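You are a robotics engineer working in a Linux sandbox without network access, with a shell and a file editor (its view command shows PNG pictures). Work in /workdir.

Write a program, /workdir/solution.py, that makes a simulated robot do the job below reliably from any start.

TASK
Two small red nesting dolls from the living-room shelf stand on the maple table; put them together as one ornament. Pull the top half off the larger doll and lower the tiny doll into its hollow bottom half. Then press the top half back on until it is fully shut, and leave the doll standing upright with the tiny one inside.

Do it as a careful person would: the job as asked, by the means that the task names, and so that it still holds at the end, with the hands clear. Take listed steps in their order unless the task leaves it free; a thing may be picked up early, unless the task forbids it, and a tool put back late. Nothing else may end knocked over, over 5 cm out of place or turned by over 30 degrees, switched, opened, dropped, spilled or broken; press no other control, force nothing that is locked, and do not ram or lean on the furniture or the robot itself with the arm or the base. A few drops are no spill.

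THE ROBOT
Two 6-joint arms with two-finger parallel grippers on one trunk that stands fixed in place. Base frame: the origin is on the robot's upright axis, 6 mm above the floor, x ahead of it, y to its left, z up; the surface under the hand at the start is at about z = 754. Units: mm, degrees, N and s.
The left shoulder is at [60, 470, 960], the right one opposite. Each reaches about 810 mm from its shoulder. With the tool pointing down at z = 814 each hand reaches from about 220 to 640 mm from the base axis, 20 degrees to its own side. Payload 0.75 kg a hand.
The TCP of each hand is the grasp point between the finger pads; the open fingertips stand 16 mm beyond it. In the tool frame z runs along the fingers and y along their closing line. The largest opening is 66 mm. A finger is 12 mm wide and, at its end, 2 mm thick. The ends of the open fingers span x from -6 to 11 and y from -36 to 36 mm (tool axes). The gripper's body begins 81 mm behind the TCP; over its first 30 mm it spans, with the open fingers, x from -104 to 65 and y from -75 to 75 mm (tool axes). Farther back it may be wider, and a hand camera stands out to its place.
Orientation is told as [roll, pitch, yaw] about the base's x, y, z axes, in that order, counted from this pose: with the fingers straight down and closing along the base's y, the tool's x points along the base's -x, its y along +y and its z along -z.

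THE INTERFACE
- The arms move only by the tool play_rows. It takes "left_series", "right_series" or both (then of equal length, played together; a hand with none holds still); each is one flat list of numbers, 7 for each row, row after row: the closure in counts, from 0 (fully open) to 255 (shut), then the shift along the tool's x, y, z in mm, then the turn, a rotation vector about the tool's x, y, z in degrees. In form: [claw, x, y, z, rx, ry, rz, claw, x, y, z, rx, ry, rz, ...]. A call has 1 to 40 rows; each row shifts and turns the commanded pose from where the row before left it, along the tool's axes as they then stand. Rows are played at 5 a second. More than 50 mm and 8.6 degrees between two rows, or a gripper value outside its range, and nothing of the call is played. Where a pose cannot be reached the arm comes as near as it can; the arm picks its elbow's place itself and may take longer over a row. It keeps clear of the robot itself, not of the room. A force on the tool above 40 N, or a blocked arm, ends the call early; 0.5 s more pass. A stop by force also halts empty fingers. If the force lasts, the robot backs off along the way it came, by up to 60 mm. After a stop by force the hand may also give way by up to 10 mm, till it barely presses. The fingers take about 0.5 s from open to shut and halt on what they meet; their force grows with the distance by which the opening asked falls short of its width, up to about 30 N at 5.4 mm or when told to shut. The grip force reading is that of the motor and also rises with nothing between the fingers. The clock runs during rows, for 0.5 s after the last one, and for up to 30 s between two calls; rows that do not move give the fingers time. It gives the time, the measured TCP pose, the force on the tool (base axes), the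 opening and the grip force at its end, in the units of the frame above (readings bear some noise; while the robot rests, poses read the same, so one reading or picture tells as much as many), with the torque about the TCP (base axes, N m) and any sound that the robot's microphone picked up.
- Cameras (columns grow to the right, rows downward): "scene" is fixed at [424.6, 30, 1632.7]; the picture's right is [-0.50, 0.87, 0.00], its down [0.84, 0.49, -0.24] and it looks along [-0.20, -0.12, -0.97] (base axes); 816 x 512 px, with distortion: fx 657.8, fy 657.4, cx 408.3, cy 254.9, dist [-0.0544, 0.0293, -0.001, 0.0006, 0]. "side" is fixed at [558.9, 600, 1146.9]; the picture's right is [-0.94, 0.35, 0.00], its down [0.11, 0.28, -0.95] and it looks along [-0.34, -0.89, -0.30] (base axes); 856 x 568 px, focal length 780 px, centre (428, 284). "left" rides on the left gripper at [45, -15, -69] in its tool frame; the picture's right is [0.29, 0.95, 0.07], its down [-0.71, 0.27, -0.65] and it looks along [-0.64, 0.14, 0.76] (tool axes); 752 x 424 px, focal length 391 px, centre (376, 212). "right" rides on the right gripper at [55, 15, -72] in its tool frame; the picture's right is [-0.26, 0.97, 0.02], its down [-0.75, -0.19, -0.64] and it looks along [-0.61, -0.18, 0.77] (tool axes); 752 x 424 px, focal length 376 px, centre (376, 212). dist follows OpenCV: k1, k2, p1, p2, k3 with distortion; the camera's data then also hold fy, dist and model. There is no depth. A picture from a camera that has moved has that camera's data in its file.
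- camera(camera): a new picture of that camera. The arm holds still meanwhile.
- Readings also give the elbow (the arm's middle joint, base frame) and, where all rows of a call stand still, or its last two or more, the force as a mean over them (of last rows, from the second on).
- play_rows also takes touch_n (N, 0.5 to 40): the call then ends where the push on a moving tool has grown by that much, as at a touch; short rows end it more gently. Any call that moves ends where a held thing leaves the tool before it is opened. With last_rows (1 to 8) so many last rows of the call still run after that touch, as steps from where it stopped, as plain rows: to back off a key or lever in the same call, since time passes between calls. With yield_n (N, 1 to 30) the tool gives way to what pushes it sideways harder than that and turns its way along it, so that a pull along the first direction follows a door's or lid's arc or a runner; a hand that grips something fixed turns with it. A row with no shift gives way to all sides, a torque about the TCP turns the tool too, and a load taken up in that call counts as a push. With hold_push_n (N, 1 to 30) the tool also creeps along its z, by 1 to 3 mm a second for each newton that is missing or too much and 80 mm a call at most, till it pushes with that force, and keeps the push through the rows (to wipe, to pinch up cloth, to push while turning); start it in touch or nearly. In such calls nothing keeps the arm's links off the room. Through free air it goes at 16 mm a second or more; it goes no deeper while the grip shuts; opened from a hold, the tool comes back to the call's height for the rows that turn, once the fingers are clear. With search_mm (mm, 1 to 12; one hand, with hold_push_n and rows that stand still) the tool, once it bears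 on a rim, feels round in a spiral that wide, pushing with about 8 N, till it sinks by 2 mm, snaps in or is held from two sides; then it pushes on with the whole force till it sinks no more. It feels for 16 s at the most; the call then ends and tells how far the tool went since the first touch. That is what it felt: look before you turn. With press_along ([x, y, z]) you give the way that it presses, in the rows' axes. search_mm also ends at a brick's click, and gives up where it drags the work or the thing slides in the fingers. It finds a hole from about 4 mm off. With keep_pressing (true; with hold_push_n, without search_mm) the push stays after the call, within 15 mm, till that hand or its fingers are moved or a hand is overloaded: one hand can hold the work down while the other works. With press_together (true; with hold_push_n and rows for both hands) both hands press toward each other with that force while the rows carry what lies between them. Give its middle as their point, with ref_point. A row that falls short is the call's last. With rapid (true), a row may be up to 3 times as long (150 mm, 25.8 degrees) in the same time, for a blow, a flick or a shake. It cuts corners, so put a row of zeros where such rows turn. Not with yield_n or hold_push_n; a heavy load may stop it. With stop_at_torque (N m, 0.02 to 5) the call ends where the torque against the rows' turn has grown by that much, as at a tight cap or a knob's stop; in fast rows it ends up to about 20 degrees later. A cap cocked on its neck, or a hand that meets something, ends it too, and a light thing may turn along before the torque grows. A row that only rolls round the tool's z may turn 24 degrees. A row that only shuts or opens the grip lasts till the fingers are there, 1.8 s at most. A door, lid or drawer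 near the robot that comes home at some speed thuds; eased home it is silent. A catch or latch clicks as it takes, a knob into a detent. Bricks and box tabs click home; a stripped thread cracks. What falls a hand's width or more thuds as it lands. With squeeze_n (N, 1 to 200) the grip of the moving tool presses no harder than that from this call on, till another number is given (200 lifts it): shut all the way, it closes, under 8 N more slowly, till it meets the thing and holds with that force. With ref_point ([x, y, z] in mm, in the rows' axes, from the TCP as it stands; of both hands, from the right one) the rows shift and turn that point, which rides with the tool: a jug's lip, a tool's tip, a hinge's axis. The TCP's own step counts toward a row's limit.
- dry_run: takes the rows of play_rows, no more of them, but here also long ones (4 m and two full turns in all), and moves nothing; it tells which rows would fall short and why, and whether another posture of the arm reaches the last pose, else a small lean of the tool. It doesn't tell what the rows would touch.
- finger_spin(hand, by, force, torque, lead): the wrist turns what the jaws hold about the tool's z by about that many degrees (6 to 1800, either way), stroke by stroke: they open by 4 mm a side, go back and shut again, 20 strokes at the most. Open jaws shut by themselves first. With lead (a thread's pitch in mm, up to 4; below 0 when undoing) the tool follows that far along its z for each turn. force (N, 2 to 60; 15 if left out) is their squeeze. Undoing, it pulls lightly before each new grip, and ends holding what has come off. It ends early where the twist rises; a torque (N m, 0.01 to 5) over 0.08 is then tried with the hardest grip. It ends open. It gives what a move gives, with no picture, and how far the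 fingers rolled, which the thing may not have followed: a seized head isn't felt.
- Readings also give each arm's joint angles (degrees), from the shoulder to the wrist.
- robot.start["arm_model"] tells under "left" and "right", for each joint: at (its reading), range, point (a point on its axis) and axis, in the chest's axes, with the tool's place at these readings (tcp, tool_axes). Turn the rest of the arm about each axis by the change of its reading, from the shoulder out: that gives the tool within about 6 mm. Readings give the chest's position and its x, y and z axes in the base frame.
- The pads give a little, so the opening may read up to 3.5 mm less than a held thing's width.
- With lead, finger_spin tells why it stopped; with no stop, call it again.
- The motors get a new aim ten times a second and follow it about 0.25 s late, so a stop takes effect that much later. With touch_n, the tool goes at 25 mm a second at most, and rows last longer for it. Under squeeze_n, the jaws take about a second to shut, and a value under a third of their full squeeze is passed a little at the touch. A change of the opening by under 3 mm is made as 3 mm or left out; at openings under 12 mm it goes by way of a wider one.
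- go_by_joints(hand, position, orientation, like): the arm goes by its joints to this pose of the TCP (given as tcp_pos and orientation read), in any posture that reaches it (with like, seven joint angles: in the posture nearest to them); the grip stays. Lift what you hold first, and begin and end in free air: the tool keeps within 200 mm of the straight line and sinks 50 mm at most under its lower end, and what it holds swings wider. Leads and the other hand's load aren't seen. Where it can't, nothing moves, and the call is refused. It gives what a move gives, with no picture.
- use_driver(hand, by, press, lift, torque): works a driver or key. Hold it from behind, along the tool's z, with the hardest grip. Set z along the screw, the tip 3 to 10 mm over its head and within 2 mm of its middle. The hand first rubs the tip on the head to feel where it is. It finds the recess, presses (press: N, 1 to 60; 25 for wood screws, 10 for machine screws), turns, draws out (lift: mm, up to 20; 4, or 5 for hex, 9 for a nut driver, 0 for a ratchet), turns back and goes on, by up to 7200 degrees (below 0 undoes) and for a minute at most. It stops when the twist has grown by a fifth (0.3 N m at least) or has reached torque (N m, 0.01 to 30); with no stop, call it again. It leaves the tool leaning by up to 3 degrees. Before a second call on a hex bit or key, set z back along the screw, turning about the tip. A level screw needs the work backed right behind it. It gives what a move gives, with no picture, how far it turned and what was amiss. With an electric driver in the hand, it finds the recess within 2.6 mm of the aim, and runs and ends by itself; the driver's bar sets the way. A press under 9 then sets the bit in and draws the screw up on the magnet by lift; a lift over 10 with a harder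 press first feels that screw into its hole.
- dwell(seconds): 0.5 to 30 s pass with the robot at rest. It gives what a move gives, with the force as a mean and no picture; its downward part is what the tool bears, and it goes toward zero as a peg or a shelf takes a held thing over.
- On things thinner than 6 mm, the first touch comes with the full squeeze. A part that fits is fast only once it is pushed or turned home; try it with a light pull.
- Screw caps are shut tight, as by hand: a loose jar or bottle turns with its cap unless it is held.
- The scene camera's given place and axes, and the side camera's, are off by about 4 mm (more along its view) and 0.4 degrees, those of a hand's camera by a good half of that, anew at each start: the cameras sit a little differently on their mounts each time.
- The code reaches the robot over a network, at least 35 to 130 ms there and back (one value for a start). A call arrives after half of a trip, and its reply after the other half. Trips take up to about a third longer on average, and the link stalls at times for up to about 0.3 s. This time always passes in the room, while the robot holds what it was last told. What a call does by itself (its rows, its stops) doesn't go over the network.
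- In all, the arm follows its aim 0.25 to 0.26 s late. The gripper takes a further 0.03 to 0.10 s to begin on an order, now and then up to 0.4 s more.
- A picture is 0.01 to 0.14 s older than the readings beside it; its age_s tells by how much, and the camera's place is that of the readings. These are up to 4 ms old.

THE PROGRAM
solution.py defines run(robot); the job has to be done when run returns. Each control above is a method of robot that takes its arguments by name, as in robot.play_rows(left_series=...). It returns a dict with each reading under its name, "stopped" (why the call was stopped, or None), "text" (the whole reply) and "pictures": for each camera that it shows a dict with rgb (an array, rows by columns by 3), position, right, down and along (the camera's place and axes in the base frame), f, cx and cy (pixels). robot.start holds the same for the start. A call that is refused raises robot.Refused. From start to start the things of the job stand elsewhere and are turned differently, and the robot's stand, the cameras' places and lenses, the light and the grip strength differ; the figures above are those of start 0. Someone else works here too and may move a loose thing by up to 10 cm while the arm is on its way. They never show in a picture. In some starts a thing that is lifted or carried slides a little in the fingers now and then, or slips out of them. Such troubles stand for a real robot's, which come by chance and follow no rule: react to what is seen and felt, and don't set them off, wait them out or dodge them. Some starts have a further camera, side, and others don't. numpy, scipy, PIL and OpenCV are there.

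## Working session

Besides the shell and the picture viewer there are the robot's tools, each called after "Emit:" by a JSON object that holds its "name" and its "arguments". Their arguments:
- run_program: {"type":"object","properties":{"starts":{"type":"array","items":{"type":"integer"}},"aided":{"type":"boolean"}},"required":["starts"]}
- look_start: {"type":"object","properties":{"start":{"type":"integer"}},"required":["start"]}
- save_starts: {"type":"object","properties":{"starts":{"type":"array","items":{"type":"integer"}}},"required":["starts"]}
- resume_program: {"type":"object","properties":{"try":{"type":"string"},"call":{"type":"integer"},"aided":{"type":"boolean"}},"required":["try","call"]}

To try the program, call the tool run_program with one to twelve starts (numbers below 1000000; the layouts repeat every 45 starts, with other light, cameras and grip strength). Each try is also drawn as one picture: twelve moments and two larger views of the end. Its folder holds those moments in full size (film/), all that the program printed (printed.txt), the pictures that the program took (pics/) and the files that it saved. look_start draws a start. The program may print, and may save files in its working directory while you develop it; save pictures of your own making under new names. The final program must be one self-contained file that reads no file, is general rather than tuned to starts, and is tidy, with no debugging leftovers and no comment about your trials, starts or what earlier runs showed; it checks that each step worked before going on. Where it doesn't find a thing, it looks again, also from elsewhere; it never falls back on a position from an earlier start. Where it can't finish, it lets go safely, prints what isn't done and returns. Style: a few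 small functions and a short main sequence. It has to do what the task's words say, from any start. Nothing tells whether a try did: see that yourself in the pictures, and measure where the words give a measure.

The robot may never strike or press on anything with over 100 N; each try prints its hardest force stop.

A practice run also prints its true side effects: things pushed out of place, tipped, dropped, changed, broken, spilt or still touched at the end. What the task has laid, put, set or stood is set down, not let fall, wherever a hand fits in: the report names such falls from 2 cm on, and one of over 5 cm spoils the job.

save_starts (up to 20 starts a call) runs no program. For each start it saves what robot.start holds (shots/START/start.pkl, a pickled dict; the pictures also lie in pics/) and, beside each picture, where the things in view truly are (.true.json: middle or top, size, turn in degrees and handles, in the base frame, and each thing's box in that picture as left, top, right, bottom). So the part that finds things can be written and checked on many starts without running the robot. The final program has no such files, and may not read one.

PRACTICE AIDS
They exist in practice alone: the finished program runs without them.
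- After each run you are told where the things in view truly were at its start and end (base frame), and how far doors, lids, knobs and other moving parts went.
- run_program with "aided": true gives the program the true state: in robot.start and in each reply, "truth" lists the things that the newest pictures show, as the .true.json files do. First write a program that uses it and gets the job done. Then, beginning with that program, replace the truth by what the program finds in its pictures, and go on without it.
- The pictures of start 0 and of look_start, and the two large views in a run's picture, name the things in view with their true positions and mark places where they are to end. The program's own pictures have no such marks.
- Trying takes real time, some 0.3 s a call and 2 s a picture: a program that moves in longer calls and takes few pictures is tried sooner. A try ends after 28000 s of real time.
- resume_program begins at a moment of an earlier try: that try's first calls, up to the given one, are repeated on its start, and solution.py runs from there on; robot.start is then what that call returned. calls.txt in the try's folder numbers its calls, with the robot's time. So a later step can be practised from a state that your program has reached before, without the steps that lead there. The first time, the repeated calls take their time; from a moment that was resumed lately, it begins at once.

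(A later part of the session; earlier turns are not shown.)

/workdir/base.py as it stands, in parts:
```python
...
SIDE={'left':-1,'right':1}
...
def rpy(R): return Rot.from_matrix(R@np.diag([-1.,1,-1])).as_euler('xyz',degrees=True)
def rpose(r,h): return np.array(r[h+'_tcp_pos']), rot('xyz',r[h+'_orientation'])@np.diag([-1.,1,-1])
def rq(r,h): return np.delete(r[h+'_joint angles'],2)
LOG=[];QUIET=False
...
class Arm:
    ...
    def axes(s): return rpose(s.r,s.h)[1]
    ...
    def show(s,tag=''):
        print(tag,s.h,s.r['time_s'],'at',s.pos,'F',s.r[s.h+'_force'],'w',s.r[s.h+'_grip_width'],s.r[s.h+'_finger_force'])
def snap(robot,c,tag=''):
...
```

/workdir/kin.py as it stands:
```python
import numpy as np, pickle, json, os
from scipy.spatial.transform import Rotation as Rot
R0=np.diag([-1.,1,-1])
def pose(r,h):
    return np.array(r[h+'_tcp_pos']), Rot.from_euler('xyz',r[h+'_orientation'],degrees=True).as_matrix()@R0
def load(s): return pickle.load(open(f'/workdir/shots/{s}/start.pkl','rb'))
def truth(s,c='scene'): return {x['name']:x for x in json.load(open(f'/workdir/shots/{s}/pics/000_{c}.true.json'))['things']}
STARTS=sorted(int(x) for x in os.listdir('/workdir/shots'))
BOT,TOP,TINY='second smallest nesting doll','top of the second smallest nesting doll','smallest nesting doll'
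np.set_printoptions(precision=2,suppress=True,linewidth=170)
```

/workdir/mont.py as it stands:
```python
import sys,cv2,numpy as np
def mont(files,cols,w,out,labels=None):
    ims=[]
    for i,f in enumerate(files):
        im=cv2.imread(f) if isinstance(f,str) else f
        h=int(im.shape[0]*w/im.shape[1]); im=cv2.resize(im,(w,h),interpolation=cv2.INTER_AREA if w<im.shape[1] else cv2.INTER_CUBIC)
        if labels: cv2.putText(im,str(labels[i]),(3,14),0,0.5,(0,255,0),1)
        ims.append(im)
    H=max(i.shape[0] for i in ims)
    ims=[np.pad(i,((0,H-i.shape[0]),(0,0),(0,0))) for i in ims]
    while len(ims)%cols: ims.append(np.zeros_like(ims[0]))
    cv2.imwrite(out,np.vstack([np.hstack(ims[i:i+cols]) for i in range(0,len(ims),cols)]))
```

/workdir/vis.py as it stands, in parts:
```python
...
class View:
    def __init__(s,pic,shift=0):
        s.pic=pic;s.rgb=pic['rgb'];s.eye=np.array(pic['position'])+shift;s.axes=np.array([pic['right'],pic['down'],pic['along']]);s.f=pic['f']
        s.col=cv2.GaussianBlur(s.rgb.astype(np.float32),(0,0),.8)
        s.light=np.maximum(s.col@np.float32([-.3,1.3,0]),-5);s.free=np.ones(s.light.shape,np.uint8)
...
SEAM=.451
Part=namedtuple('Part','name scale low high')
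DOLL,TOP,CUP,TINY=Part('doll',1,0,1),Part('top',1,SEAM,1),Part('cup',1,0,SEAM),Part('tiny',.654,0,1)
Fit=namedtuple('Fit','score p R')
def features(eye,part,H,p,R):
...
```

```bash
mkdir -p /workdir/src && cd /workdir/src && cat > 1_head.py <<'EOF'
"""Nests the tiny doll in the larger one.

One hand, the holder, keeps the larger doll's bottom half (the cup) still. The other, the worker,
pulls the top off, stands it aside, lowers the tiny doll into the cup and presses the top back on.
The arms' readings are too coarse for this, so each step is guided and checked by fitting the
dolls' shape to pictures. Units: mm, degrees and N.
"""
from collections import namedtuple
from itertools import product

import cv2
import numpy as np
from numpy.linalg import norm
from scipy.interpolate import PchipInterpolator
from scipy.ndimage import map_coordinates
from scipy.spatial.transform import Rotation

UP = np.array([0.0, 0.0, 1.0])
FLAT = np.array([1.0, 1.0, 0.0])
LEVEL = np.eye(3)


class Trouble(Exception):
    """A step did not work."""


def unit(v):
    return v / norm(v, axis=-1, keepdims=True)


def turn(axes, degrees):
    return Rotation.from_euler(axes, degrees, degrees=True).as_matrix()


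def rotvec(R):
    return Rotation.from_matrix(R).as_rotvec(degrees=True)


def matrix(vector):
    return Rotation.from_rotvec(vector, degrees=True).as_matrix()


EOF
cat > 2_vis.py <<'EOF'
# ---------------------------------------------------------------- seeing

# The dolls' profile, in parts of their height.
HEIGHTS = np.r_[np.linspace(0, 0.95, 20), 0.98, 0.995, 1]
RADII = np.array([.21, .2264, .2415, .2562, .2698, .2796, .2848, .287, .2862, .2826, .2768, .269,
                  .257, .2418, .229, .2199, .2121, .2008, .1797, .1356, .0863, .043, 0])
ARC = np.r_[0, np.cumsum(np.hypot(np.diff(HEIGHTS), np.diff(RADII)))]
PROFILE = PchipInterpolator(ARC, np.c_[RADII, HEIGHTS])
SEAM, LIP, GOLD_BANDS = 0.451, 0.053, (0.064, 0.633)

Part = namedtuple("Part", "name scale low high")
DOLL, TINY = Part("larger doll", 1, 0, 1), Part("tiny doll", 0.654, 0, 1)
TOP, CUP = Part("top half", 1, SEAM, 1), Part("bottom half", 1, 0, SEAM)

# How well a part matches a picture (0 to 1), the middle of its base and its axes.
Fit = namedtuple("Fit", "score p R")

# Corners of a fully open finger as the hand's camera sees it (tool axes).
FINGER = np.array([[-13.6, 36.8, -20.3], [-0.55, 33.2, 16], [9.05, 33.2, 16], [9.05, 35.8, 16],
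                   [16.5, 51.4, -20.3]])


def outline(eye, part, size, p, R):
    """Points of a part's visible contour and bands, their normals, and which lie on a band."""
    size = size * part.scale
    eye = R.T @ (eye - p) / size + part.low * UP
    ends = np.interp([part.low + 0.02, part.high - 0.002], HEIGHTS, ARC)
    arc = np.linspace(*ends, int(60 * (part.high - part.low)))
    (r, z), (dr, dz) = PROFILE(arc).T, unit(PROFILE(arc, 1)).T
    graze = (r * dz - (z - eye[2]) * dr) / (dz * norm(eye[:2]))
    r, z, dr, dz, graze = np.tile(np.array([r, z, dr, dz, graze])[:, abs(graze) < 1], 2)
    a = np.arctan2(eye[1], eye[0]) + np.arccos(graze) * np.repeat([1, -1], len(r) // 2)
    points = [np.c_[r * np.cos(a), r * np.sin(a), z]]
    normals, band = [np.c_[dz * np.cos(a), dz * np.sin(a), -dr]], [False] * len(a)
    a = np.arange(0, 2 * np.pi, 0.09)
    out = np.c_[np.cos(a), np.sin(a), 0 * a]
    bands = [(z, 0) for z in GOLD_BANDS if norm(eye) < 8]
    for z, side in [(part.low, -1), (part.high, 1)] + bands:
        if part.low <= z <= part.high and z < 1:
            arc = np.interp(z, HEIGHTS, ARC)
            ring, (dr, dz) = PROFILE(arc)[0] * out + z * UP, unit(PROFILE(arc, 1))
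            facing = ((dz * out - dr * UP) * unit(eye - ring)).sum(1) > 0.1
            points.append(ring[facing])
            normals.append((side or 1) * unit(np.cross(np.cross(UP, out), ring - eye))[facing])
            band += [side == 0] * facing.sum()
    points = (np.vstack(points) - part.low * UP) * size
    return points @ R.T + p, np.vstack(normals) @ R.T, np.array(band)


def robust_solve(J, miss, window, stiffness, prior=0):
    """Least squares for J x = miss that discounts outliers and leans toward a prior."""
    x = np.zeros(J.shape[1])
    for spread in window / np.array([2, 3, 4]):
        weighted = J.T * (miss <= window) / (1 + ((miss - J @ x) / spread) ** 2)
        x = np.linalg.solve(weighted @ J + np.diag(stiffness), weighted @ miss + stiffness * prior)
    return x


class View:
    """A picture with its camera. A doll is darker or redder than whatever lies behind it."""

    def __init__(self, picture, shift=0):
        self.eye = np.array(picture["position"]) + shift
        self.axes = np.array([picture[k] for k in ("right", "down", "along")])
        self.f = picture["f"]
        self.lens = (np.array([[self.f, 0, picture["cx"] - 0.5],
                               [0, picture.get("fy", self.f), picture["cy"] - 0.5], [0, 0, 1]]),
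                     np.float64(picture.get("dist", [0] * 5)))
        r, g, _ = cv2.split(cv2.GaussianBlur(np.float32(picture["rgb"]), (0, 0), 0.8))
        self.light, self.red = np.maximum(1.3 * g - 0.3 * r, -5), r - g
        self.redness = np.log((r + 15) / (g + 15))
        self.tone = cv2.GaussianBlur(np.log(g + 15) - 1.5 * self.redness, (0, 0), 2)
        self.free = np.ones(r.shape, np.uint8)

    def project(self, points):
        local = (np.atleast_2d(points) - self.eye) @ self.axes.T
        return cv2.projectPoints(local, np.zeros(3), np.zeros(3), *self.lens)[0][:, 0]

    def at_height(self, pixel, z):
        ray = np.r_[cv2.undistortPoints(np.float64([[pixel]]), *self.lens)[0, 0], 1] @ self.axes
        return self.eye + ray * (z - self.eye[2]) / min(ray[2], -0.01)

    def hide(self, corners):
        polygon = [self.project(corners).round().astype(np.int32)]
        cv2.fillPoly(self.free, polygon, 0)
        cv2.polylines(self.free, polygon, True, 0, 11)

    def slide(self, points, normals, band, window):
        """The shift across the view, within so many pixels, that best lays an outline on edges."""
        at = self.project(points)
        n = unit(self.project(points + 0.1 * normals) - at)
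        at, n = np.r_[at - 2 * n * band[:, None], (at + 2 * n)[band]], np.r_[n, -n[band]]
        pad = 2 * window + 2
        slope = np.array(np.gradient(self.tone)[::-1])
        slope *= self.free / (np.hypot(*slope) + 0.04)
        slope = np.pad(slope, [(0, 0), (pad, pad), (pad, pad)])
        near = ((at > -window) & (at < np.array(self.free.shape[::-1]) + window)).all(1)
        votes = np.zeros((2 * window + 1,) * 2, np.float32)
        for (x, y), (a, b) in zip(at[near].round().astype(int) + pad, n[near].tolist()):
            patch = slope[:, y - window:y + window + 1, x - window:x + window + 1]
            votes += a * patch[0] + b * patch[1]
        best = np.array(cv2.minMaxLoc(votes)[3]) - window
        return best @ self.axes[:2] * ((points.mean(0) - self.eye) @ self.axes[2]) / self.f

    def edges(self, points, normals, band, window):
        """For each point: pixels to its edge, pixels per mm of shift, and whether it is in view."""
        at = self.project(points)
        n = unit(self.project(points + 0.1 * normals) - at)
        steps = np.arange(-window - 3, window + 3.01, 0.25)
        probes = np.moveaxis(at[:, None] + steps[:, None] * n[:, None], 2, 0)[::-1]
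        light, red = (map_coordinates(m, probes, order=1, mode="nearest")
                      for m in (self.light, self.red))
        free = map_coordinates(self.free, probes, order=0)[:, 12:-12] > 0
        ridge = light[:, 12:-12] - np.maximum(light[:, 24:], light[:, :-24])
        step = np.maximum(light[:, 16:-8] - light[:, 8:-16], red[:, 8:-16] - red[:, 16:-8])
        strength = np.where(band[:, None], ridge, step) * free
        seen = free[:, free.shape[1] // 2]
        miss = np.where(seen & (strength.max(1) > 5), steps[12:-12][strength.argmax(1)], 1e3)
        J = np.stack([10 * ((self.project(points + 0.1 * d) - at) * n).sum(1) for d in LEVEL], 1)
        return miss, J, seen

    def refine(self, part, size, p, R, windows=(9, 6, 4, 3, 2, 3)):
        """Settles a part's pose on the nearby edges."""
        expected, stiffness = R, np.repeat([1e-3, 0.9], 3)
        for window in windows:
            points, normals, band = outline(self.eye, part, size, p, R)
            miss, J, seen = self.edges(points, normals, band, window)
            J = np.c_[J, np.radians(np.cross(points - p, J))]
            x = robust_solve(J, miss, window, stiffness, np.r_[0, 0, 0, rotvec(expected @ R.T)])
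            p, R = p + x[:3], matrix(x[3:]) @ R
        return Fit((abs(miss) < 1.1).sum() / max(seen.sum(), 0.6 * len(seen)), p, R)

    def fit(self, part, size, p, R, doubt):
        """The best pose of a part that is within about `doubt` mm of p."""
        half = R[:, 2] * size * part.scale * (part.high - part.low) / 2
        sight, fits = p + half - self.eye, [Fit(0, p, R)]
        depths = int(doubt / norm(sight) / 0.06) + 1
        for k in range(-depths, depths + 1):
            guess = p + sight * (1.06 ** k - 1)
            for window in (int(doubt * self.f / norm(sight)), 8):
                guess = guess + self.slide(*outline(self.eye, part, size, guess, R), window)
            fits.append(self.refine(part, size, guess, R))
        return max((f for f in fits if norm(f.p - p) < 1.5 * doubt + 5), key=lambda f: f.score)

    def search(self, part, size, table, poses=(LEVEL,)):
        """Fits a part, as it would rest on the table, to every small red patch. Best first."""
        around = cv2.morphologyEx(self.redness, cv2.MORPH_OPEN, np.ones((61, 61), np.uint8))
        _, _, stats, middles = cv2.connectedComponentsWithStats(np.uint8(self.redness > around + 0.4))
        height, fits = size * part.scale, []
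        for (*_, area), middle in zip(stats[1:], middles[1:]):
            for R in poses:
                head = R[:, 2] * height * (0.8 - part.low)
                p = self.at_height(middle, table + max(head[2], 0.22 * height)) - head
                far = norm(p - self.eye)
                if far < 1400 and 0.15 < np.sqrt(area) * far / self.f / height < 0.8:
                    p = p + self.slide(*outline(self.eye, part, size, p, R), int(8 * self.f / far))
                    fit = self.refine(part, size, p, R, (3, 2, 2))
                    ratio = far / norm(fit.p - self.eye)
                    if 0.85 < ratio < 1.15:
                        fits.append(fit._replace(p=self.eye + (fit.p - self.eye) * ratio))
        return sorted(fits, key=lambda f: -f.score)


EOF
cd .. && cat > t_search.py <<'EOF'
exec(open('src/1_head.py').read());exec(open('src/2_vis.py').read())
import kin,time
t0=time.time()
for s in kin.STARTS:
    r=kin.load(s);t=kin.truth(s);v=View(r['pictures']['scene']);o=[]
    for part,k in ((DOLL,kin.BOT),(TINY,kin.TINY)):
        F=v.search(part,55.5,760);o.append(' '.join('%.2f/%.0f'%(f.score,norm((f.p-t[k]['centre'])[:2])) for f in F[:3]).ljust(30))
    print(s,*o)
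print(time.time()-t0)
EOF
python3 t_search.py
```

```text
0                                                              
1 0.32/303 0.21/290              0.42/354 0.25/353 0.25/351    
2 0.26/341                                                     
3                                                              
4 0.57/432 0.28/362 0.23/434     0.38/317 0.28/358             
5                                                              
6 0.15/340                                                     
7 0.31/405 0.07/382              0.36/363 0.28/400             
8 0.45/396 0.33/409 0.17/365     0.50/346 0.23/357 0.23/373    
9 0.59/385 0.37/459 0.32/355     0.47/396 0.38/359 0.30/369    
10                                                              
11 0.80/9 0.17/733                0.92/9 0.77/179 0.59/598      
12 0.98/3 0.15/330 0.05/342       1.00/2 0.30/387               
13                                                              
14                                                              
15 0.29/334 0.19/297              0.21/223                      
16 0.57/295 0.38/359 0.29/297     0.69/254 0.45/202 0.40/215    
17                                0.93/5                        
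18                                                              
19 0.35/744 0.25/701 0.18/414     0.58/694 0.25/896 0.16/345    
20 0.21/326                       1.00/102 0.17/267             
21                                0.47/348                      
22                                                              
23 0.26/312 0.12/348 0.04/393     0.34/256 0.26/333 0.25/287    
24 0.28/242                       0.20/174                      
25 0.98/8 0.28/491 0.22/650       1.00/8 0.75/190 0.44/787      
26                                                              
27                                                              
28 0.44/277 0.39/335 0.17/373     0.62/261 0.60/335 0.56/396    
29 0.44/296 0.10/404              0.29/286                      
30 0.24/302                                                     
31 0.79/9                         0.97/126                      
32 0.34/467 0.34/665 0.30/271     1.00/5 0.38/431 0.34/353      
33                                                              
34 0.91/3 0.42/328 0.32/359       0.98/3 0.33/292               
35 0.43/435 0.35/650                                            
36 0.79/3                         1.00/4 0.96/143               
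37                                                              
38 0.75/5                         0.68/5                        
39 0.36/649 0.31/250              0.58/692 0.15/283             
40 0.34/375                                                     
41 0.28/334 0.18/328              0.85/6 0.12/183               
42 0.48/566 0.29/326 0.28/314     0.51/698 0.42/352 0.38/726    
43                                                              
44                                0.16/181                      
45 1.00/8 0.18/402                1.00/7 0.79/198               
46 0.56/8 0.05/370                1.00/56 0.10/424              
47 0.99/6 0.34/645 0.25/342       1.00/7 0.62/635 0.50/375      
48                                                              
49 0.78/7                         1.00/97 0.97/7                
100                                                              
101 0.98/6 0.48/624 0.28/689       0.38/470 0.29/564             
1000                                                              
1001                                                              
5000 0.23/296 0.19/440 0.17/400     0.32/465                      
5001 0.62/334                       0.64/297                      
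70001 0.34/501 0.12/497              0.39/509                      
70002 0.93/6 0.04/588                1.00/5 0.81/93                
900001                                                              
900002 1.00/11 0.10/339               1.00/11 0.15/336              
5.114478826522827
```

```bash
cd /workdir && cat > an.py <<'EOF'
exec(open('src/1_head.py').read());exec(open('src/2_vis.py').read())
import kin
from mont import mont
np.set_printoptions(precision=2,suppress=True,linewidth=170)
ims=[];L=[]
for s in kin.STARTS[:18]:
    r=kin.load(s);t=kin.truth(s);v=View(r['pictures']['scene']);H=t[kin.TOP]['foot_top_z'][1]-t[kin.BOT]['foot_top_z'][0]
    around = cv2.morphologyEx(v.redness, cv2.MORPH_OPEN, np.ones((61, 61), np.uint8));o=[]
    for part,k in ((DOLL,kin.BOT),(TINY,kin.TINY)):
        p=np.r_[t[k]['centre'][:2],t[k]['foot_top_z'][0]];p1=p+v.slide(*outline(v.eye,part,H,p,LEVEL),12);f=v.refine(part,H,p1,LEVEL,(3,2,2))
        u=v.project(p1+UP*20)[0].round().astype(int);sl=np.s_[u[1]-24:u[1]+24,u[0]-24:u[0]+24]
        im=cv2.resize(r['pictures']['scene']['rgb'][sl][...,::-1].copy(),None,fx=4,fy=4,interpolation=cv2.INTER_CUBIC)
        for x in v.project(outline(v.eye,part,H,f.p,f.R)[0])[::3]: cv2.circle(im,tuple(((x-u+24.5)*4).astype(int).tolist()),0,(0,255,0),-1)
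        ims.append(im);L.append(s);o.append('%.2f ratio %.2f red %.2f n %d'%(f.score,norm(p-v.eye)/norm(f.p-v.eye),(v.redness-around)[sl].max(),((v.redness-around)[sl]>.4).sum()))
    print(s,*o)
mont(ims,9,170,'pics/m.png',L)
EOF
python3 an.py
```

```text
0 0.67 ratio 0.96 red 0.34 n 0 1.00 ratio 0.93 red 0.34 n 0
1 0.98 ratio 0.95 red 0.38 n 0 0.94 ratio 0.97 red 0.35 n 0
2 1.00 ratio 0.98 red 0.37 n 0 1.00 ratio 0.95 red 0.42 n 10
3 0.93 ratio 0.93 red 0.30 n 0 1.00 ratio 0.91 red 0.25 n 0
4 0.78 ratio 0.93 red 0.37 n 0 1.00 ratio 0.95 red 0.36 n 0
5 1.00 ratio 0.95 red 0.35 n 0 1.00 ratio 0.94 red 0.41 n 3
6 0.96 ratio 0.94 red 0.39 n 0 0.94 ratio 0.90 red 0.40 n 2
7 0.74 ratio 0.91 red 0.38 n 0 0.91 ratio 0.89 red 0.32 n 0
8 0.97 ratio 0.95 red 0.32 n 0 1.00 ratio 0.96 red 0.38 n 0
9 0.98 ratio 0.97 red 0.37 n 0 0.93 ratio 0.96 red 0.32 n 0
10 0.84 ratio 0.94 red 0.37 n 0 0.91 ratio 0.93 red 0.34 n 0
11 0.80 ratio 0.96 red 0.49 n 105 0.92 ratio 0.95 red 0.45 n 23
12 0.98 ratio 0.95 red 0.46 n 59 1.00 ratio 0.95 red 0.46 n 36
13 0.74 ratio 0.91 red 0.40 n 0 0.94 ratio 0.94 red 0.38 n 0
14 0.69 ratio 0.88 red 0.24 n 0 0.86 ratio 0.92 red 0.29 n 0
15 0.78 ratio 0.94 red 0.39 n 0 1.00 ratio 0.97 red 0.39 n 0
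16 0.70 ratio 0.93 red 0.35 n 0 0.87 ratio 0.92 red 0.39 n 0
17 0.85 ratio 0.93 red 0.43 n 60 0.93 ratio 0.95 red 0.51 n 70
```

View /workdir/pics/m.png

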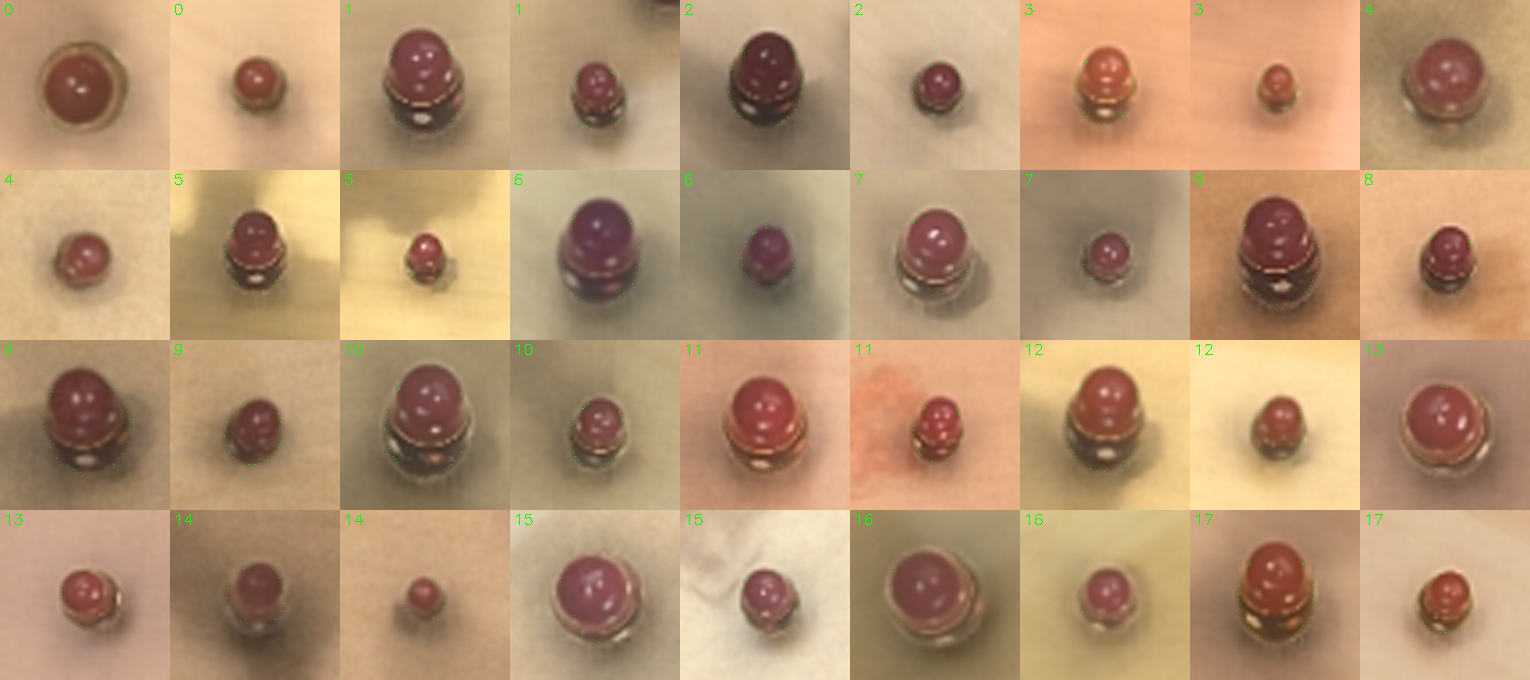

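```bash
cd /workdir && cat > t_search.py <<'EOF'
exec(open('src/1_head.py').read());exec(open('src/2_vis.py').read())
import kin,time
np.set_printoptions(precision=2,suppress=True,linewidth=170)
def heads(self,z):
    redness=cv2.GaussianBlur(self.redness,(0,0),1)
    excess=cv2.morphologyEx(redness,cv2.MORPH_TOPHAT,np.ones((41,41),np.uint8))
    n,lab,stats,mids=cv2.connectedComponentsWithStats(np.uint8(excess>.17))
    y,x=np.indices(lab.shape);out=[]
    for (*_,area),mid in zip(stats[1:],mids[1:]):
        if not 12<area<1500: continue
        p=self.at_height(mid,z);mm=((p-self.eye)@self.axes[2])/self.f
        r=np.hypot(x-mid[0],y-mid[1])*mm;core,ring=r<5,(r>24)&(r<30)
        if not ring.any() or not core.any(): continue
        hi,lo=np.median(redness[core]),np.median(redness[ring]);spot=(redness>(hi+lo)/2)&(r<30)
        d=2*mm*np.sqrt(spot.sum()/np.pi)
        out.append((p,d,hi-lo,np.sqrt(8*(r[spot]**2).mean())/d,np.median(self.light[core])/np.median(self.light[ring]),np.median(self.light[ring])))
    return out
A={'big':[],'tiny':[],'no':[]}
for s in kin.STARTS:
    r=kin.load(s);t=kin.truth(s);v=View(r['pictures']['scene']);H=np.ptp(t[kin.TINY]['foot_top_z'])/.654
    for p,d,*o in heads(v,795):
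        e=[norm((p-t[k]['centre'])[:2]) for k in (kin.BOT,kin.TINY)]
        A['big' if e[0]<20 else 'tiny' if e[1]<20 else 'no'].append([s,min(e),d,d/H,*o,*p[:2]])
for k,a in A.items(): print(k,len(a));print(np.percentile(a,[0,5,50,95,100],axis=0)[:,1:])
a=np.array(A['no']);print(a[(a[:,2]>12)&(a[:,2]<36)&(a[:,4]>.13)&(a[:,5]<1.25)&(a[:,6]<.85)])
EOF
python3 t_search.py
```

```text
big 60
[[   0.75   22.12    0.41    0.19    1.      0.26   99.55  400.13 -727.92]
 [   1.67   22.62    0.43    0.2     1.      0.29  117.42  405.23  -61.67]
 [   5.29   25.71    0.47    0.3     1.01    0.42  148.23  445.37   48.42]
 [  10.94   28.11    0.49    0.41    1.03    0.55  183.02  511.56  118.63]
 [  16.87   29.04    0.5     0.49    1.03    0.62  191.99  571.62  144.37]]
tiny 60
[[   1.45   13.94    0.27    0.19    1.      0.25  130.13  288.1  -799.99]
 [   2.17   14.94    0.28    0.22    1.      0.28  131.52  295.72 -220.3 ]
 [   6.83   16.76    0.3     0.3     1.01    0.36  164.25  410.65  -46.23]
 [  14.09   18.19    0.32    0.42    1.02    0.47  209.04  575.98   79.09]
 [  19.54   19.81    0.35    0.45    1.02    0.51  214.29  607.78  127.15]]
no 385
[[   41.43    12.72     0.21    -0.35     1.       0.22    28.23  -301.67 -1470.85]
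 [  177.22    20.94     0.37    -0.06     1.1      0.61    42.03   328.33  -565.19]
 [  368.45    35.54     0.64     0.14     1.5      1.05    80.22   615.42  -205.23]
 [  674.63    47.37     0.85     0.62     2.34     2.56   179.08   990.31   590.43]
 [  862.38    50.55     0.95     0.85     3.16     3.01   239.61  1095.32   788.07]]
[[   8.    690.39   31.62    0.54    0.2     1.07    0.65  182.99  986.66  393.36]
 [  16.    240.94   17.14    0.3     0.84    1.2     0.44   83.33  549.29 -273.37]
 [  17.    353.79   20.99    0.4     0.19    1.19    0.64  127.04  729.98  218.31]
 [  25.    375.15   12.72    0.24    0.59    1.03    0.68   74.08  747.36 -472.54]
 [  28.    252.86   25.61    0.45    0.75    1.23    0.47   78.74  483.57 -159.99]
 [  30.    156.46   35.75    0.62    0.53    1.23    0.33   94.65  512.28 -177.26]
 [  45.    357.21   18.06    0.3     0.62    1.09    0.73   87.68  716.98 -272.28]
 [5001.    294.18   23.51    0.4     0.68    1.21    0.22  162.9   515.32 -254.73]]
```

```bash
cd /workdir/src && python3 - <<'EOF'
s=open('2_vis.py').read()
s=s[:s.index("    def search(self")]+'''    def heads(self, z):
        """Place and diameter of each round, dark red spot at about that height, clearest first."""
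        redness = cv2.GaussianBlur(self.redness, (0, 0), 1)
        excess = cv2.morphologyEx(redness, cv2.MORPH_TOPHAT, np.ones((61, 61), np.uint8))
        peaks = excess > np.maximum(0.13, 0.6 * cv2.dilate(excess, np.ones((21, 21), np.uint8)))
        _, _, stats, middles = cv2.connectedComponentsWithStats(np.uint8(peaks))
        rows, columns = np.indices(redness.shape)
        found = []
        for middle in middles[1:][stats[1:, 4] > 12]:
            place = self.at_height(middle, z)
            pixel = (place - self.eye) @ self.axes[2] / self.f
            r = np.hypot(columns - middle[0], rows - middle[1]) * pixel
            core, ring = r < 5, abs(r - 26) < 3
            if 0 < pixel < 3:
                red = (redness > (np.median(redness[core]) + np.median(redness[ring])) / 2) & (r < 26)
                diameter = 2 * pixel * np.sqrt(red.sum() / np.pi)
                spread = np.sqrt(8 * (r[red] ** 2).mean()) / diameter
                shade = np.median(self.light[core]) / max(np.median(self.light[ring]), 1)
                if 12 < diameter < 33 and spread < 1.12 and shade < 0.72:
                    found.append((spread + 0.1 * shade, place, diameter))
        return [spot[1:] for spot in sorted(found, key=lambda spot: spot[0])]


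'''
open('2_vis.py','w').write(s)
EOF
cat > 3_arm.py <<'EOF'
# ---------------------------------------------------------------- moving

FLANGE = np.array([[0, 0, 1.0], [0, 1, 0], [-1, 0, 0]])
UPPER_ARM, FOREARM, HAND = np.array([59.55, 0, 300]), 300.0, 199.75
TIP = np.array([9.0, 0, 16])  # the fingertips' lower corner (tool axes)

# Per joint: the lead that its aim needs against weight and friction, and its N m per degree.
SAG = np.array([0, -0.65, 0.06, -0.1, -0.25, 0])
FRICTION = np.array([0.18, 1.3, 0.38, 0.12, 0.19, 0.15])
STIFFNESS = np.array([3.8, 2.5, 5, 0.5, 4, 1])


def attitude(heading, pitch):
    """Axes of a tool that points along a heading, so far below level, with its camera beneath."""
    return turn("ZY", [heading, pitch]) @ FLANGE


class Arm:
    """One arm with its gripper and camera, steered joint by joint."""

    def __init__(self, robot, name):
        self.robot, self.name, self.reading = robot, name, robot.start
        self.side = 1 if name == "right" else -1
        self.mirror = np.array([self.side, 1, 1, self.side, 1, self.side])
        self.shoulder = np.array([60, -470.0 * self.side, 960])
        self.aim = self.home = self.pos, self.axes
        self.claw, self.sag, self.practice = 0, SAG.copy(), np.zeros(6)
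        # How the room appears shifted and tilted to this arm, whose readings are not true.
        self.bias, self.tilt = np.zeros(3), LEVEL
        self.camera_shift = self.calibrate()

    @property
    def pos(self):
        return np.array(self.reading[self.name + "_tcp_pos"])

    @property
    def axes(self):
        return turn("xyz", self.reading[self.name + "_orientation"]) * [-1, 1, -1]

    @property
    def width(self):
        return self.reading[self.name + "_grip_width"]

    @property
    def joints(self):
        return self.ik(self.pos, self.axes, np.delete(self.reading[self.name + "_joint angles"], 2))

    def fk(self, q):
        q = q * self.mirror
        upper = turn("ZY", q[:2])
        fore = upper @ turn("Y", q[2] - 90)
        hand = fore @ turn("XYX", q[3:])
        return self.shoulder + upper @ UPPER_ARM + FOREARM * fore[:, 0] + HAND * hand[:, 0], hand @ FLANGE

    def ik(self, p, R, like=None):
        """Joint angles for a pose, or the outstretched arm for one that is too far off."""
        wrist, upper = p - HAND * R[:, 2] - self.shoulder, norm(UPPER_ARM)
        far = min(norm(wrist), upper + FOREARM - 0.1)
        swing, lean, crook = np.degrees(np.arctan2([wrist[1], norm(wrist[:2]), UPPER_ARM[0]],
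                                                   [wrist[0], wrist[2], UPPER_ARM[2]]))
        lift = lean - crook - np.degrees(np.arccos((upper**2 + far**2 - FOREARM**2) / (2 * upper * far)))
        elbow = crook + np.degrees(np.arccos((far**2 - upper**2 - FOREARM**2) / (2 * upper * FOREARM)))
        fore = turn("ZY", [swing, lift + elbow - 90])
        hand = Rotation.from_matrix(fore.T @ R @ FLANGE.T).as_euler("XYX", degrees=True)
        q = np.r_[swing, lift, elbow, hand] * self.mirror
        flipped = np.r_[q[:3], q[3] % 360 - 180, -q[4], q[5] % 360 - 180]
        return flipped if like is not None and norm(flipped - like) < norm(q - like) else q

    def jacobian(self):
        """The TCP's mm per degree of each joint."""
        q = self.joints
        return np.array([self.fk(q + d)[0] - self.fk(q - d)[0] for d in 0.5 * np.eye(6)]).T

    def play(self, poses, **options):
        """Plays one row for each pose."""
        for first in range(0, len(poses), 40):
            rows = []
            for p, R in poses[first:first + 40]:
                at, axes = self.aim
                shift, spin = (axes.T @ (p - at)).round(1), rotvec(axes.T @ R).round(2)
                rows += [self.claw, *shift.tolist(), *spin.tolist()]
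                self.aim = at + axes @ shift, axes @ matrix(spin)
            self.reading = self.robot.play_rows(**{self.name + "_series": rows}, **options)
            if self.reading["stopped"]:
                self.aim, self.practice = (self.pos, self.axes), np.zeros(6)
                raise Trouble(f"the {self.name} arm was stopped: {self.reading['stopped']}")

    def step(self, change, pace=10, push=0, free=True):
        """Turns the joints by `change`, at `pace` mm a row, bearing down with `push` newtons.

        Moves through free air teach it how far each joint sags."""
        q = self.joints
        lead = self.sag + FRICTION * np.tanh(change / 0.05)
        load = -push * np.degrees(self.jacobian()[2]) / 1000 / STIFFNESS
        (p0, _), (p1, _) = self.fk(q + lead + load), self.fk(q + lead + load + change)
        count = int(max(norm(p1 - p0) / pace, norm(change) / 5)) + 1
        poses = []
        for t in np.linspace(0, 1, count + 1):
            p, R = self.fk(q + lead + load + t * change)
            poses.append((np.r_[p[:2], max(p[2], p0[2] + t * (p1[2] - p0[2]))], R))
        self.play(spaced([self.aim] + poses[count == 1:]) + poses[-1:])
        if free:
            moved = abs(change) > 0.1
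            self.sag += moved * (q + change - self.joints) / np.minimum(self.practice + 1, 6)
            self.practice += moved

    def nudge(self, shift, **options):
        """A small shift that leaves the sticky shoulder joint where it is."""
        weights = np.array([0.5, 0, 0.7, 1, 1, 0])
        J = self.jacobian() * weights
        self.step(weights * (J.T @ np.linalg.solve(J @ J.T + 0.3 * LEVEL, shift)), **options)

    def go(self, p, R, pace=30, **options):
        self.step(self.ik(p, R) - self.joints, pace, **options)

    def reach(self, p, R, within=0.9):
        """Goes to a pose nearby and corrects until the readings agree."""
        for _ in range(12):
            if norm(p - self.pos) > 5 or norm(rotvec(R.T @ self.axes)) > 2:
                self.go(p, R, 10)
            elif norm(p - self.pos) > within:
                self.nudge(p - self.pos)

    def open(self, width=66):
        self.claw = int(np.clip((66 - width) / 0.261, 0, 255))
        self.play([self.aim] * 2)

    def shut(self, force):
        self.claw = 255
        self.play([self.aim] * 2, squeeze_n=force)

    def calibrate(self):
        """The error in the camera's given place (tool axes), from how it sees the open fingers."""
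        view, points, normals = View(self.reading["pictures"][self.name]), [], []
        for side, corner in product((-1, 1), (0, 1, 3)):
            a, b = (FINGER[corner:corner + 2] * [1, side, 1]) @ self.axes.T + self.pos
            points.append(a + np.linspace(0.15, 0.85, 10)[:, None] * (b - a))
            normals.append(side * unit(np.cross(b - a, points[-1] - view.eye)))
        points, normals = np.vstack(points), np.vstack(normals)
        band = np.zeros(len(points), bool)
        shift = view.slide(points, normals, band, 35)
        for window in (16, 12, 8, 5, 3):
            miss, J, _ = view.edges(points + shift, normals, band, window)
            shift += robust_solve(J, miss, window, np.full(3, 0.05))
        return -self.axes.T @ shift

    def look(self):
        """A new picture from this hand, with its own fingers masked."""
        picture = self.robot.camera(camera=self.name)["pictures"][self.name]
        view = View(picture, self.axes @ self.camera_shift)
        finger = FINGER - [0, 33 - self.width / 2, 0]
        finger[[0, 4]] += [[1], [0.7]] * (finger[[0, 4]] - finger[[1, 3]])
        for side in (-1, 1):
            view.hide((finger * [1, side, 1]) @ self.axes.T + self.pos)
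        return view


def spaced(poses):
    """The poses after the first, with more put in where one row would be too long."""
    filled = []
    for (p0, R0), (p1, R1) in zip(poses, poses[1:]):
        spin = rotvec(R0.T @ R1)
        count = int(max(norm(p1 - p0) / 45, norm(spin) / 8)) + 1
        filled += [(p0 + t * (p1 - p0), R0 @ matrix(t * spin)) for t in np.arange(1, count + 1) / count]
    return filled


EOF
cd .. && cat > an.py <<'EOF'
exec(open('base.py').read());exec(open('vis.py').read())
import kin
old={(s,h):calibrate(kin.load(s),h) for s in kin.STARTS for h in SIDE}
for f in ('1_head','2_vis','3_arm'): exec(open('src/%s.py'%f).read())
class Rb: pass
for s in kin.STARTS:
    Rb.start=r=kin.load(s);t=kin.truth(s)
    for h in SIDE:
        d=Arm(Rb,h).camera_shift-old[s,h]
        if norm(d)>.3: print(s,h,d,old[s,h])
    for c in ('scene','left','right'):
        o=[(int(min(norm((p-t[k]['centre'])[:2]) for k in (kin.BOT,kin.TINY))),int(d)) for p,d in View(r['pictures'][c]).heads(795)]
        if c=='scene' and len(o)!=2 or any(e>30 for e,d in o): print(s,c,o)
EOF
python3 an.py
```

```text
1 right [(31, 17), (14, 26)]
2 left [(32, 29)]
3 right [(802, 15), (17, 27)]
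4 left [(45, 18), (34, 22)]
8 scene [(10, 17), (6, 27), (692, 31)]
14 left [-2.85  2.75  6.04] [ 4.65 -0.46 -7.96]
16 right [ 0.15 -0.06 -0.55] [-2.73 -3.55 -5.24]
18 right [(31, 16)]
20 right [(39, 15), (30, 26)]
25 scene [(8, 25), (3, 16), (374, 12)]
31 right [(549, 14)]
33 right [(23, 18), (34, 32)]
35 right [(44, 14), (30, 25)]
37 left [(33, 16)]
43 left [(17, 25), (38, 15)]
44 right [(23, 27), (607, 14)]
1000 right [(32, 32)]
900002 left [(35, 27)]
```

```bash
cd /workdir/src && cat > 4_plan.py <<'EOF'
# ---------------------------------------------------------------- planning

WORKER_PITCH, HOLDER_PITCH = 44, 36
HEADINGS = range(-120, 121, 5)
# Discs (distance behind the fingertips, radius) that cover a hand, and the worker's low parts.
WHOLE_HAND = np.array([(0, 26), (30, 42), (75, 72), (115, 60)])
LOW_PARTS = np.array([(0, 20), (25, 24), (60, 14), (100, 18)])
# Where the two arms' reaches overlap.
MEETING_PLACES = list(product((400, 450, 500), (-80, -40, 0, 40, 80)))

Plan = namedtuple("Plan", "cost worker holder place heading holder_heading")


def footprint(place, heading, shape):
    return np.c_[place[:2] - shape[:, :1] * turn("z", heading)[:2, 0], shape[:, 1]]


def disc(place, radius):
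    return np.array([[*place[:2], radius]])


def crowding(a, b):
    """A cost that grows as two sets of discs come closer than 20 mm."""
    gap = (norm(a[:, None, :2] - b[:, :2], axis=2) - a[:, 2:] - b[:, 2]).min(initial=20)
    return (2 - gap / 10) ** 2


def strain(arm, place, heading, pitch):
    """A cost that grows as a grip nears the end of the arm's reach or of its joints' ranges."""
    R = attitude(heading, pitch)
    p = place + 20 * UP - R @ TIP
    far, q = norm(p - HAND * R[:, 2] - arm.shoulder), abs(arm.ik(p, R))
    excess = np.maximum(0, [(far - 560) / 18, (far - 590) / 3, (280 - far) / 15, (25 - q[4]) / 10,
                            (q[4] - 85) / 5, (q[3] - 120) / 10, (q[5] - 150) / 5])
    return excess @ excess + (heading / 100) ** 2


def easiest_heading(worker, place, things, holder_hand):
    """Cost and heading of the worker's best grip at a place, among things and the other hand."""
    return min((strain(worker, place, heading, WORKER_PITCH)
                + crowding(footprint(place, heading, LOW_PARTS), things)
                + crowding(footprint(place, heading, WHOLE_HAND), holder_hand), heading)
               for heading in HEADINGS)


def plan_at(place, worker, holder, tiny):
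    """The best way for the hands to face each other at a place, their cameras' views crossing."""
    plans = []
    for heading in HEADINGS:
        facing = heading - 150 * worker.side
        if facing in HEADINGS:
            cost = (strain(worker, place, heading, WORKER_PITCH)
                    + strain(holder, place, facing, HOLDER_PITCH)
                    + crowding(footprint(place, heading, LOW_PARTS), disc(tiny, 9))
                    + crowding(footprint(place, facing, WHOLE_HAND), disc(tiny, 12)))
            plans.append((cost, heading, facing))
    cost, heading, facing = min(plans)
    cost += easiest_heading(worker, tiny, disc(place, 17), footprint(place, facing, WHOLE_HAND))[0]
    return Plan(cost, worker, holder, place, heading, facing)


def make_plan(arms, doll, tiny):
    """Who does what, and where: at the doll's own place, unless that is cramped or out of reach."""
    plans = []
    for place in [doll] + [np.r_[xy, doll[2]] for xy in MEETING_PLACES]:
        detour = 0 if place is doll else 6 + norm(place - doll) / 100
        if all(detour < plan.cost for plan in plans):
            options = [plan_at(place, *pair, tiny) for pair in (arms, arms[::-1])]
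            plans += [plan._replace(cost=plan.cost + detour) for plan in options]
    return min(plans, key=lambda plan: plan.cost)


EOF
cd .. && cat > t_plan.py <<'EOF'
import kin,time
for f in ('1_head','2_vis','3_arm','4_plan'): exec(open('src/%s.py'%f).read())
class Rb: pass
Rb.start=kin.load(0);arms=[Arm(Rb,'left'),Arm(Rb,'right')]
for s in range(45):
    t=kin.truth(s);d,y=[np.r_[t[k]['centre'][:2],760] for k in (kin.BOT,kin.TINY)];t0=time.time();P=make_plan(arms,d,y)
    c,h=easiest_heading(P.worker,y,disc(P.place,17),footprint(P.place,P.holder_heading,WHOLE_HAND))
    print(s,'%.1f'%P.cost,P.worker.name,'' if P.place is d else P.place,P.heading,P.holder_heading,'tiny %.1f %d'%(c,h),'rel',int(norm(y-d)),int(np.degrees(np.arctan2(*(y-d)[1::-1]))),
      '%.1f %.1f %.1f %.1f'%(strain(P.worker,P.place,P.heading,44),strain(P.holder,P.place,P.holder_heading,36),crowding(footprint(P.place,P.heading,LOW_PARTS),disc(y,9)),crowding(footprint(P.place,P.holder_heading,WHOLE_HAND),disc(y,12))),'%.1fs'%(time.time()-t0))
EOF
python3 t_plan.py
```

```text
0 1.1 right  75 -75 tiny 0.0 0 rel 181 -142 0.6 0.6 0.0 0.0 0.1s
1 7.0 left  -80 70 tiny 3.1 -10 rel 54 137 0.9 0.5 2.3 0.1 0.5s
2 1.3 left  -70 80 tiny 0.0 0 rel 193 -126 0.6 0.6 0.0 0.0 0.1s
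3 1.2 left  -70 80 tiny 0.0 0 rel 109 174 0.5 0.6 0.0 0.0 0.1s
4 1.4 right  75 -75 tiny 0.0 10 rel 94 -80 0.6 0.6 0.2 0.0 0.1s
5 1.1 right  75 -75 tiny 0.0 0 rel 89 -152 0.6 0.6 0.0 0.0 0.1s
6 1.1 right  75 -75 tiny 0.0 0 rel 112 -144 0.6 0.6 0.0 0.0 0.1s
7 2.3 right  70 -80 tiny 0.0 0 rel 94 -133 1.2 0.6 0.5 0.0 0.1s
8 1.1 right  75 -75 tiny 0.0 0 rel 162 -144 0.6 0.6 0.0 0.0 0.1s
9 1.1 right  75 -75 tiny 0.0 0 rel 221 -120 0.6 0.6 0.0 0.0 0.1s
10 1.5 right  30 -120 tiny 0.0 0 rel 96 -123 0.1 1.4 0.0 0.0 0.1s
11 1.1 right  75 -75 tiny 0.0 0 rel 174 -36 0.6 0.6 0.0 0.0 0.1s
12 2.3 right  60 -90 tiny 0.0 0 rel 118 -143 1.5 0.8 0.0 0.0 0.2s
13 1.8 left  -70 80 tiny 0.6 -80 rel 96 8 0.5 0.6 0.0 0.0 0.2s
14 1.4 right  75 -75 tiny 0.0 0 rel 129 -71 0.8 0.6 0.0 0.0 0.1s
15 1.6 right  80 -70 tiny 0.4 65 rel 132 -36 0.6 0.5 0.0 0.0 0.1s
16 1.5 right  30 -120 tiny 0.0 0 rel 134 -95 0.1 1.4 0.0 0.0 0.2s
17 1.1 right  80 -70 tiny 0.0 0 rel 172 -97 0.6 0.5 0.0 0.0 0.1s
18 1.1 right  75 -75 tiny 0.0 0 rel 200 -69 0.6 0.6 0.0 0.0 0.2s
19 1.1 right  75 -75 tiny 0.0 0 rel 176 -109 0.6 0.6 0.0 0.0 0.2s
20 1.5 right  35 -115 tiny 0.0 0 rel 98 -98 0.2 1.3 0.0 0.0 0.1s
21 13.6 right [500. -80. 760.] 75 -75 tiny 0.0 0 rel 97 -130 0.6 0.6 0.0 0.0 1.2s
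22 1.3 right  80 -70 tiny 0.1 0 rel 99 -169 0.6 0.6 0.0 0.0 0.1s
23 1.6 right  80 -70 tiny 0.4 65 rel 127 -12 0.6 0.5 0.0 0.0 0.1s
24 1.6 right  80 -70 tiny 0.5 70 rel 105 -43 0.6 0.5 0.0 0.0 0.1s
25 1.1 right  75 -75 tiny 0.0 0 rel 184 -98 0.6 0.6 0.0 0.0 0.1s
26 1.1 right  80 -70 tiny 0.0 0 rel 133 -126 0.6 0.5 0.0 0.0 0.1s
27 2.0 right  55 -95 tiny 0.0 5 rel 80 -97 1.0 0.9 0.1 0.0 0.1s
28 1.2 right  80 -70 tiny 0.0 0 rel 136 -139 0.6 0.6 0.0 0.0 0.1s
29 1.1 right  75 -75 tiny 0.0 0 rel 87 -147 0.6 0.6 0.0 0.0 0.1s
30 1.1 right  75 -75 tiny 0.0 0 rel 162 -56 0.6 0.6 0.0 0.0 0.1s
31 3.0 left  -80 70 tiny 0.6 -75 rel 124 -8 0.6 1.8 0.0 0.0 0.1s
32 1.5 right  115 -35 tiny 0.0 0 rel 120 -115 1.3 0.2 0.0 0.0 0.1s
33 13.1 right [500. -80. 760.] 75 -75 tiny 0.0 10 rel 56 93 0.6 0.6 0.0 0.0 0.8s
34 1.7 right  30 -120 tiny 0.0 10 rel 77 -95 0.2 1.4 0.0 0.0 0.1s
35 1.3 right  80 -70 tiny 0.1 20 rel 153 -28 0.6 0.5 0.0 0.0 0.1s
36 1.7 right  60 -90 tiny 0.0 10 rel 148 -57 0.9 0.8 0.0 0.0 0.1s
37 1.1 right  70 -80 tiny 0.0 0 rel 155 -88 0.5 0.6 0.0 0.0 0.1s
38 1.2 right  65 -85 tiny 0.0 0 rel 158 -140 0.4 0.7 0.0 0.0 0.1s
39 7.6 left [450. -40. 760.] -80 70 tiny 0.0 0 rel 43 169 0.6 0.5 0.0 0.0 1.2s
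40 1.1 right  80 -70 tiny 0.0 0 rel 176 -132 0.6 0.5 0.0 0.0 0.1s
41 1.1 right  75 -75 tiny 0.0 0 rel 181 -88 0.6 0.6 0.0 0.0 0.1s
42 1.1 left  -75 75 tiny 0.0 0 rel 133 -171 0.6 0.6 0.0 0.0 0.1s
43 1.4 right  80 -70 tiny 0.3 20 rel 93 -64 0.6 0.5 0.0 0.0 0.1s
44 1.1 right  75 -75 tiny 0.0 0 rel 112 -79 0.6 0.6 0.0 0.0 0.1s
```

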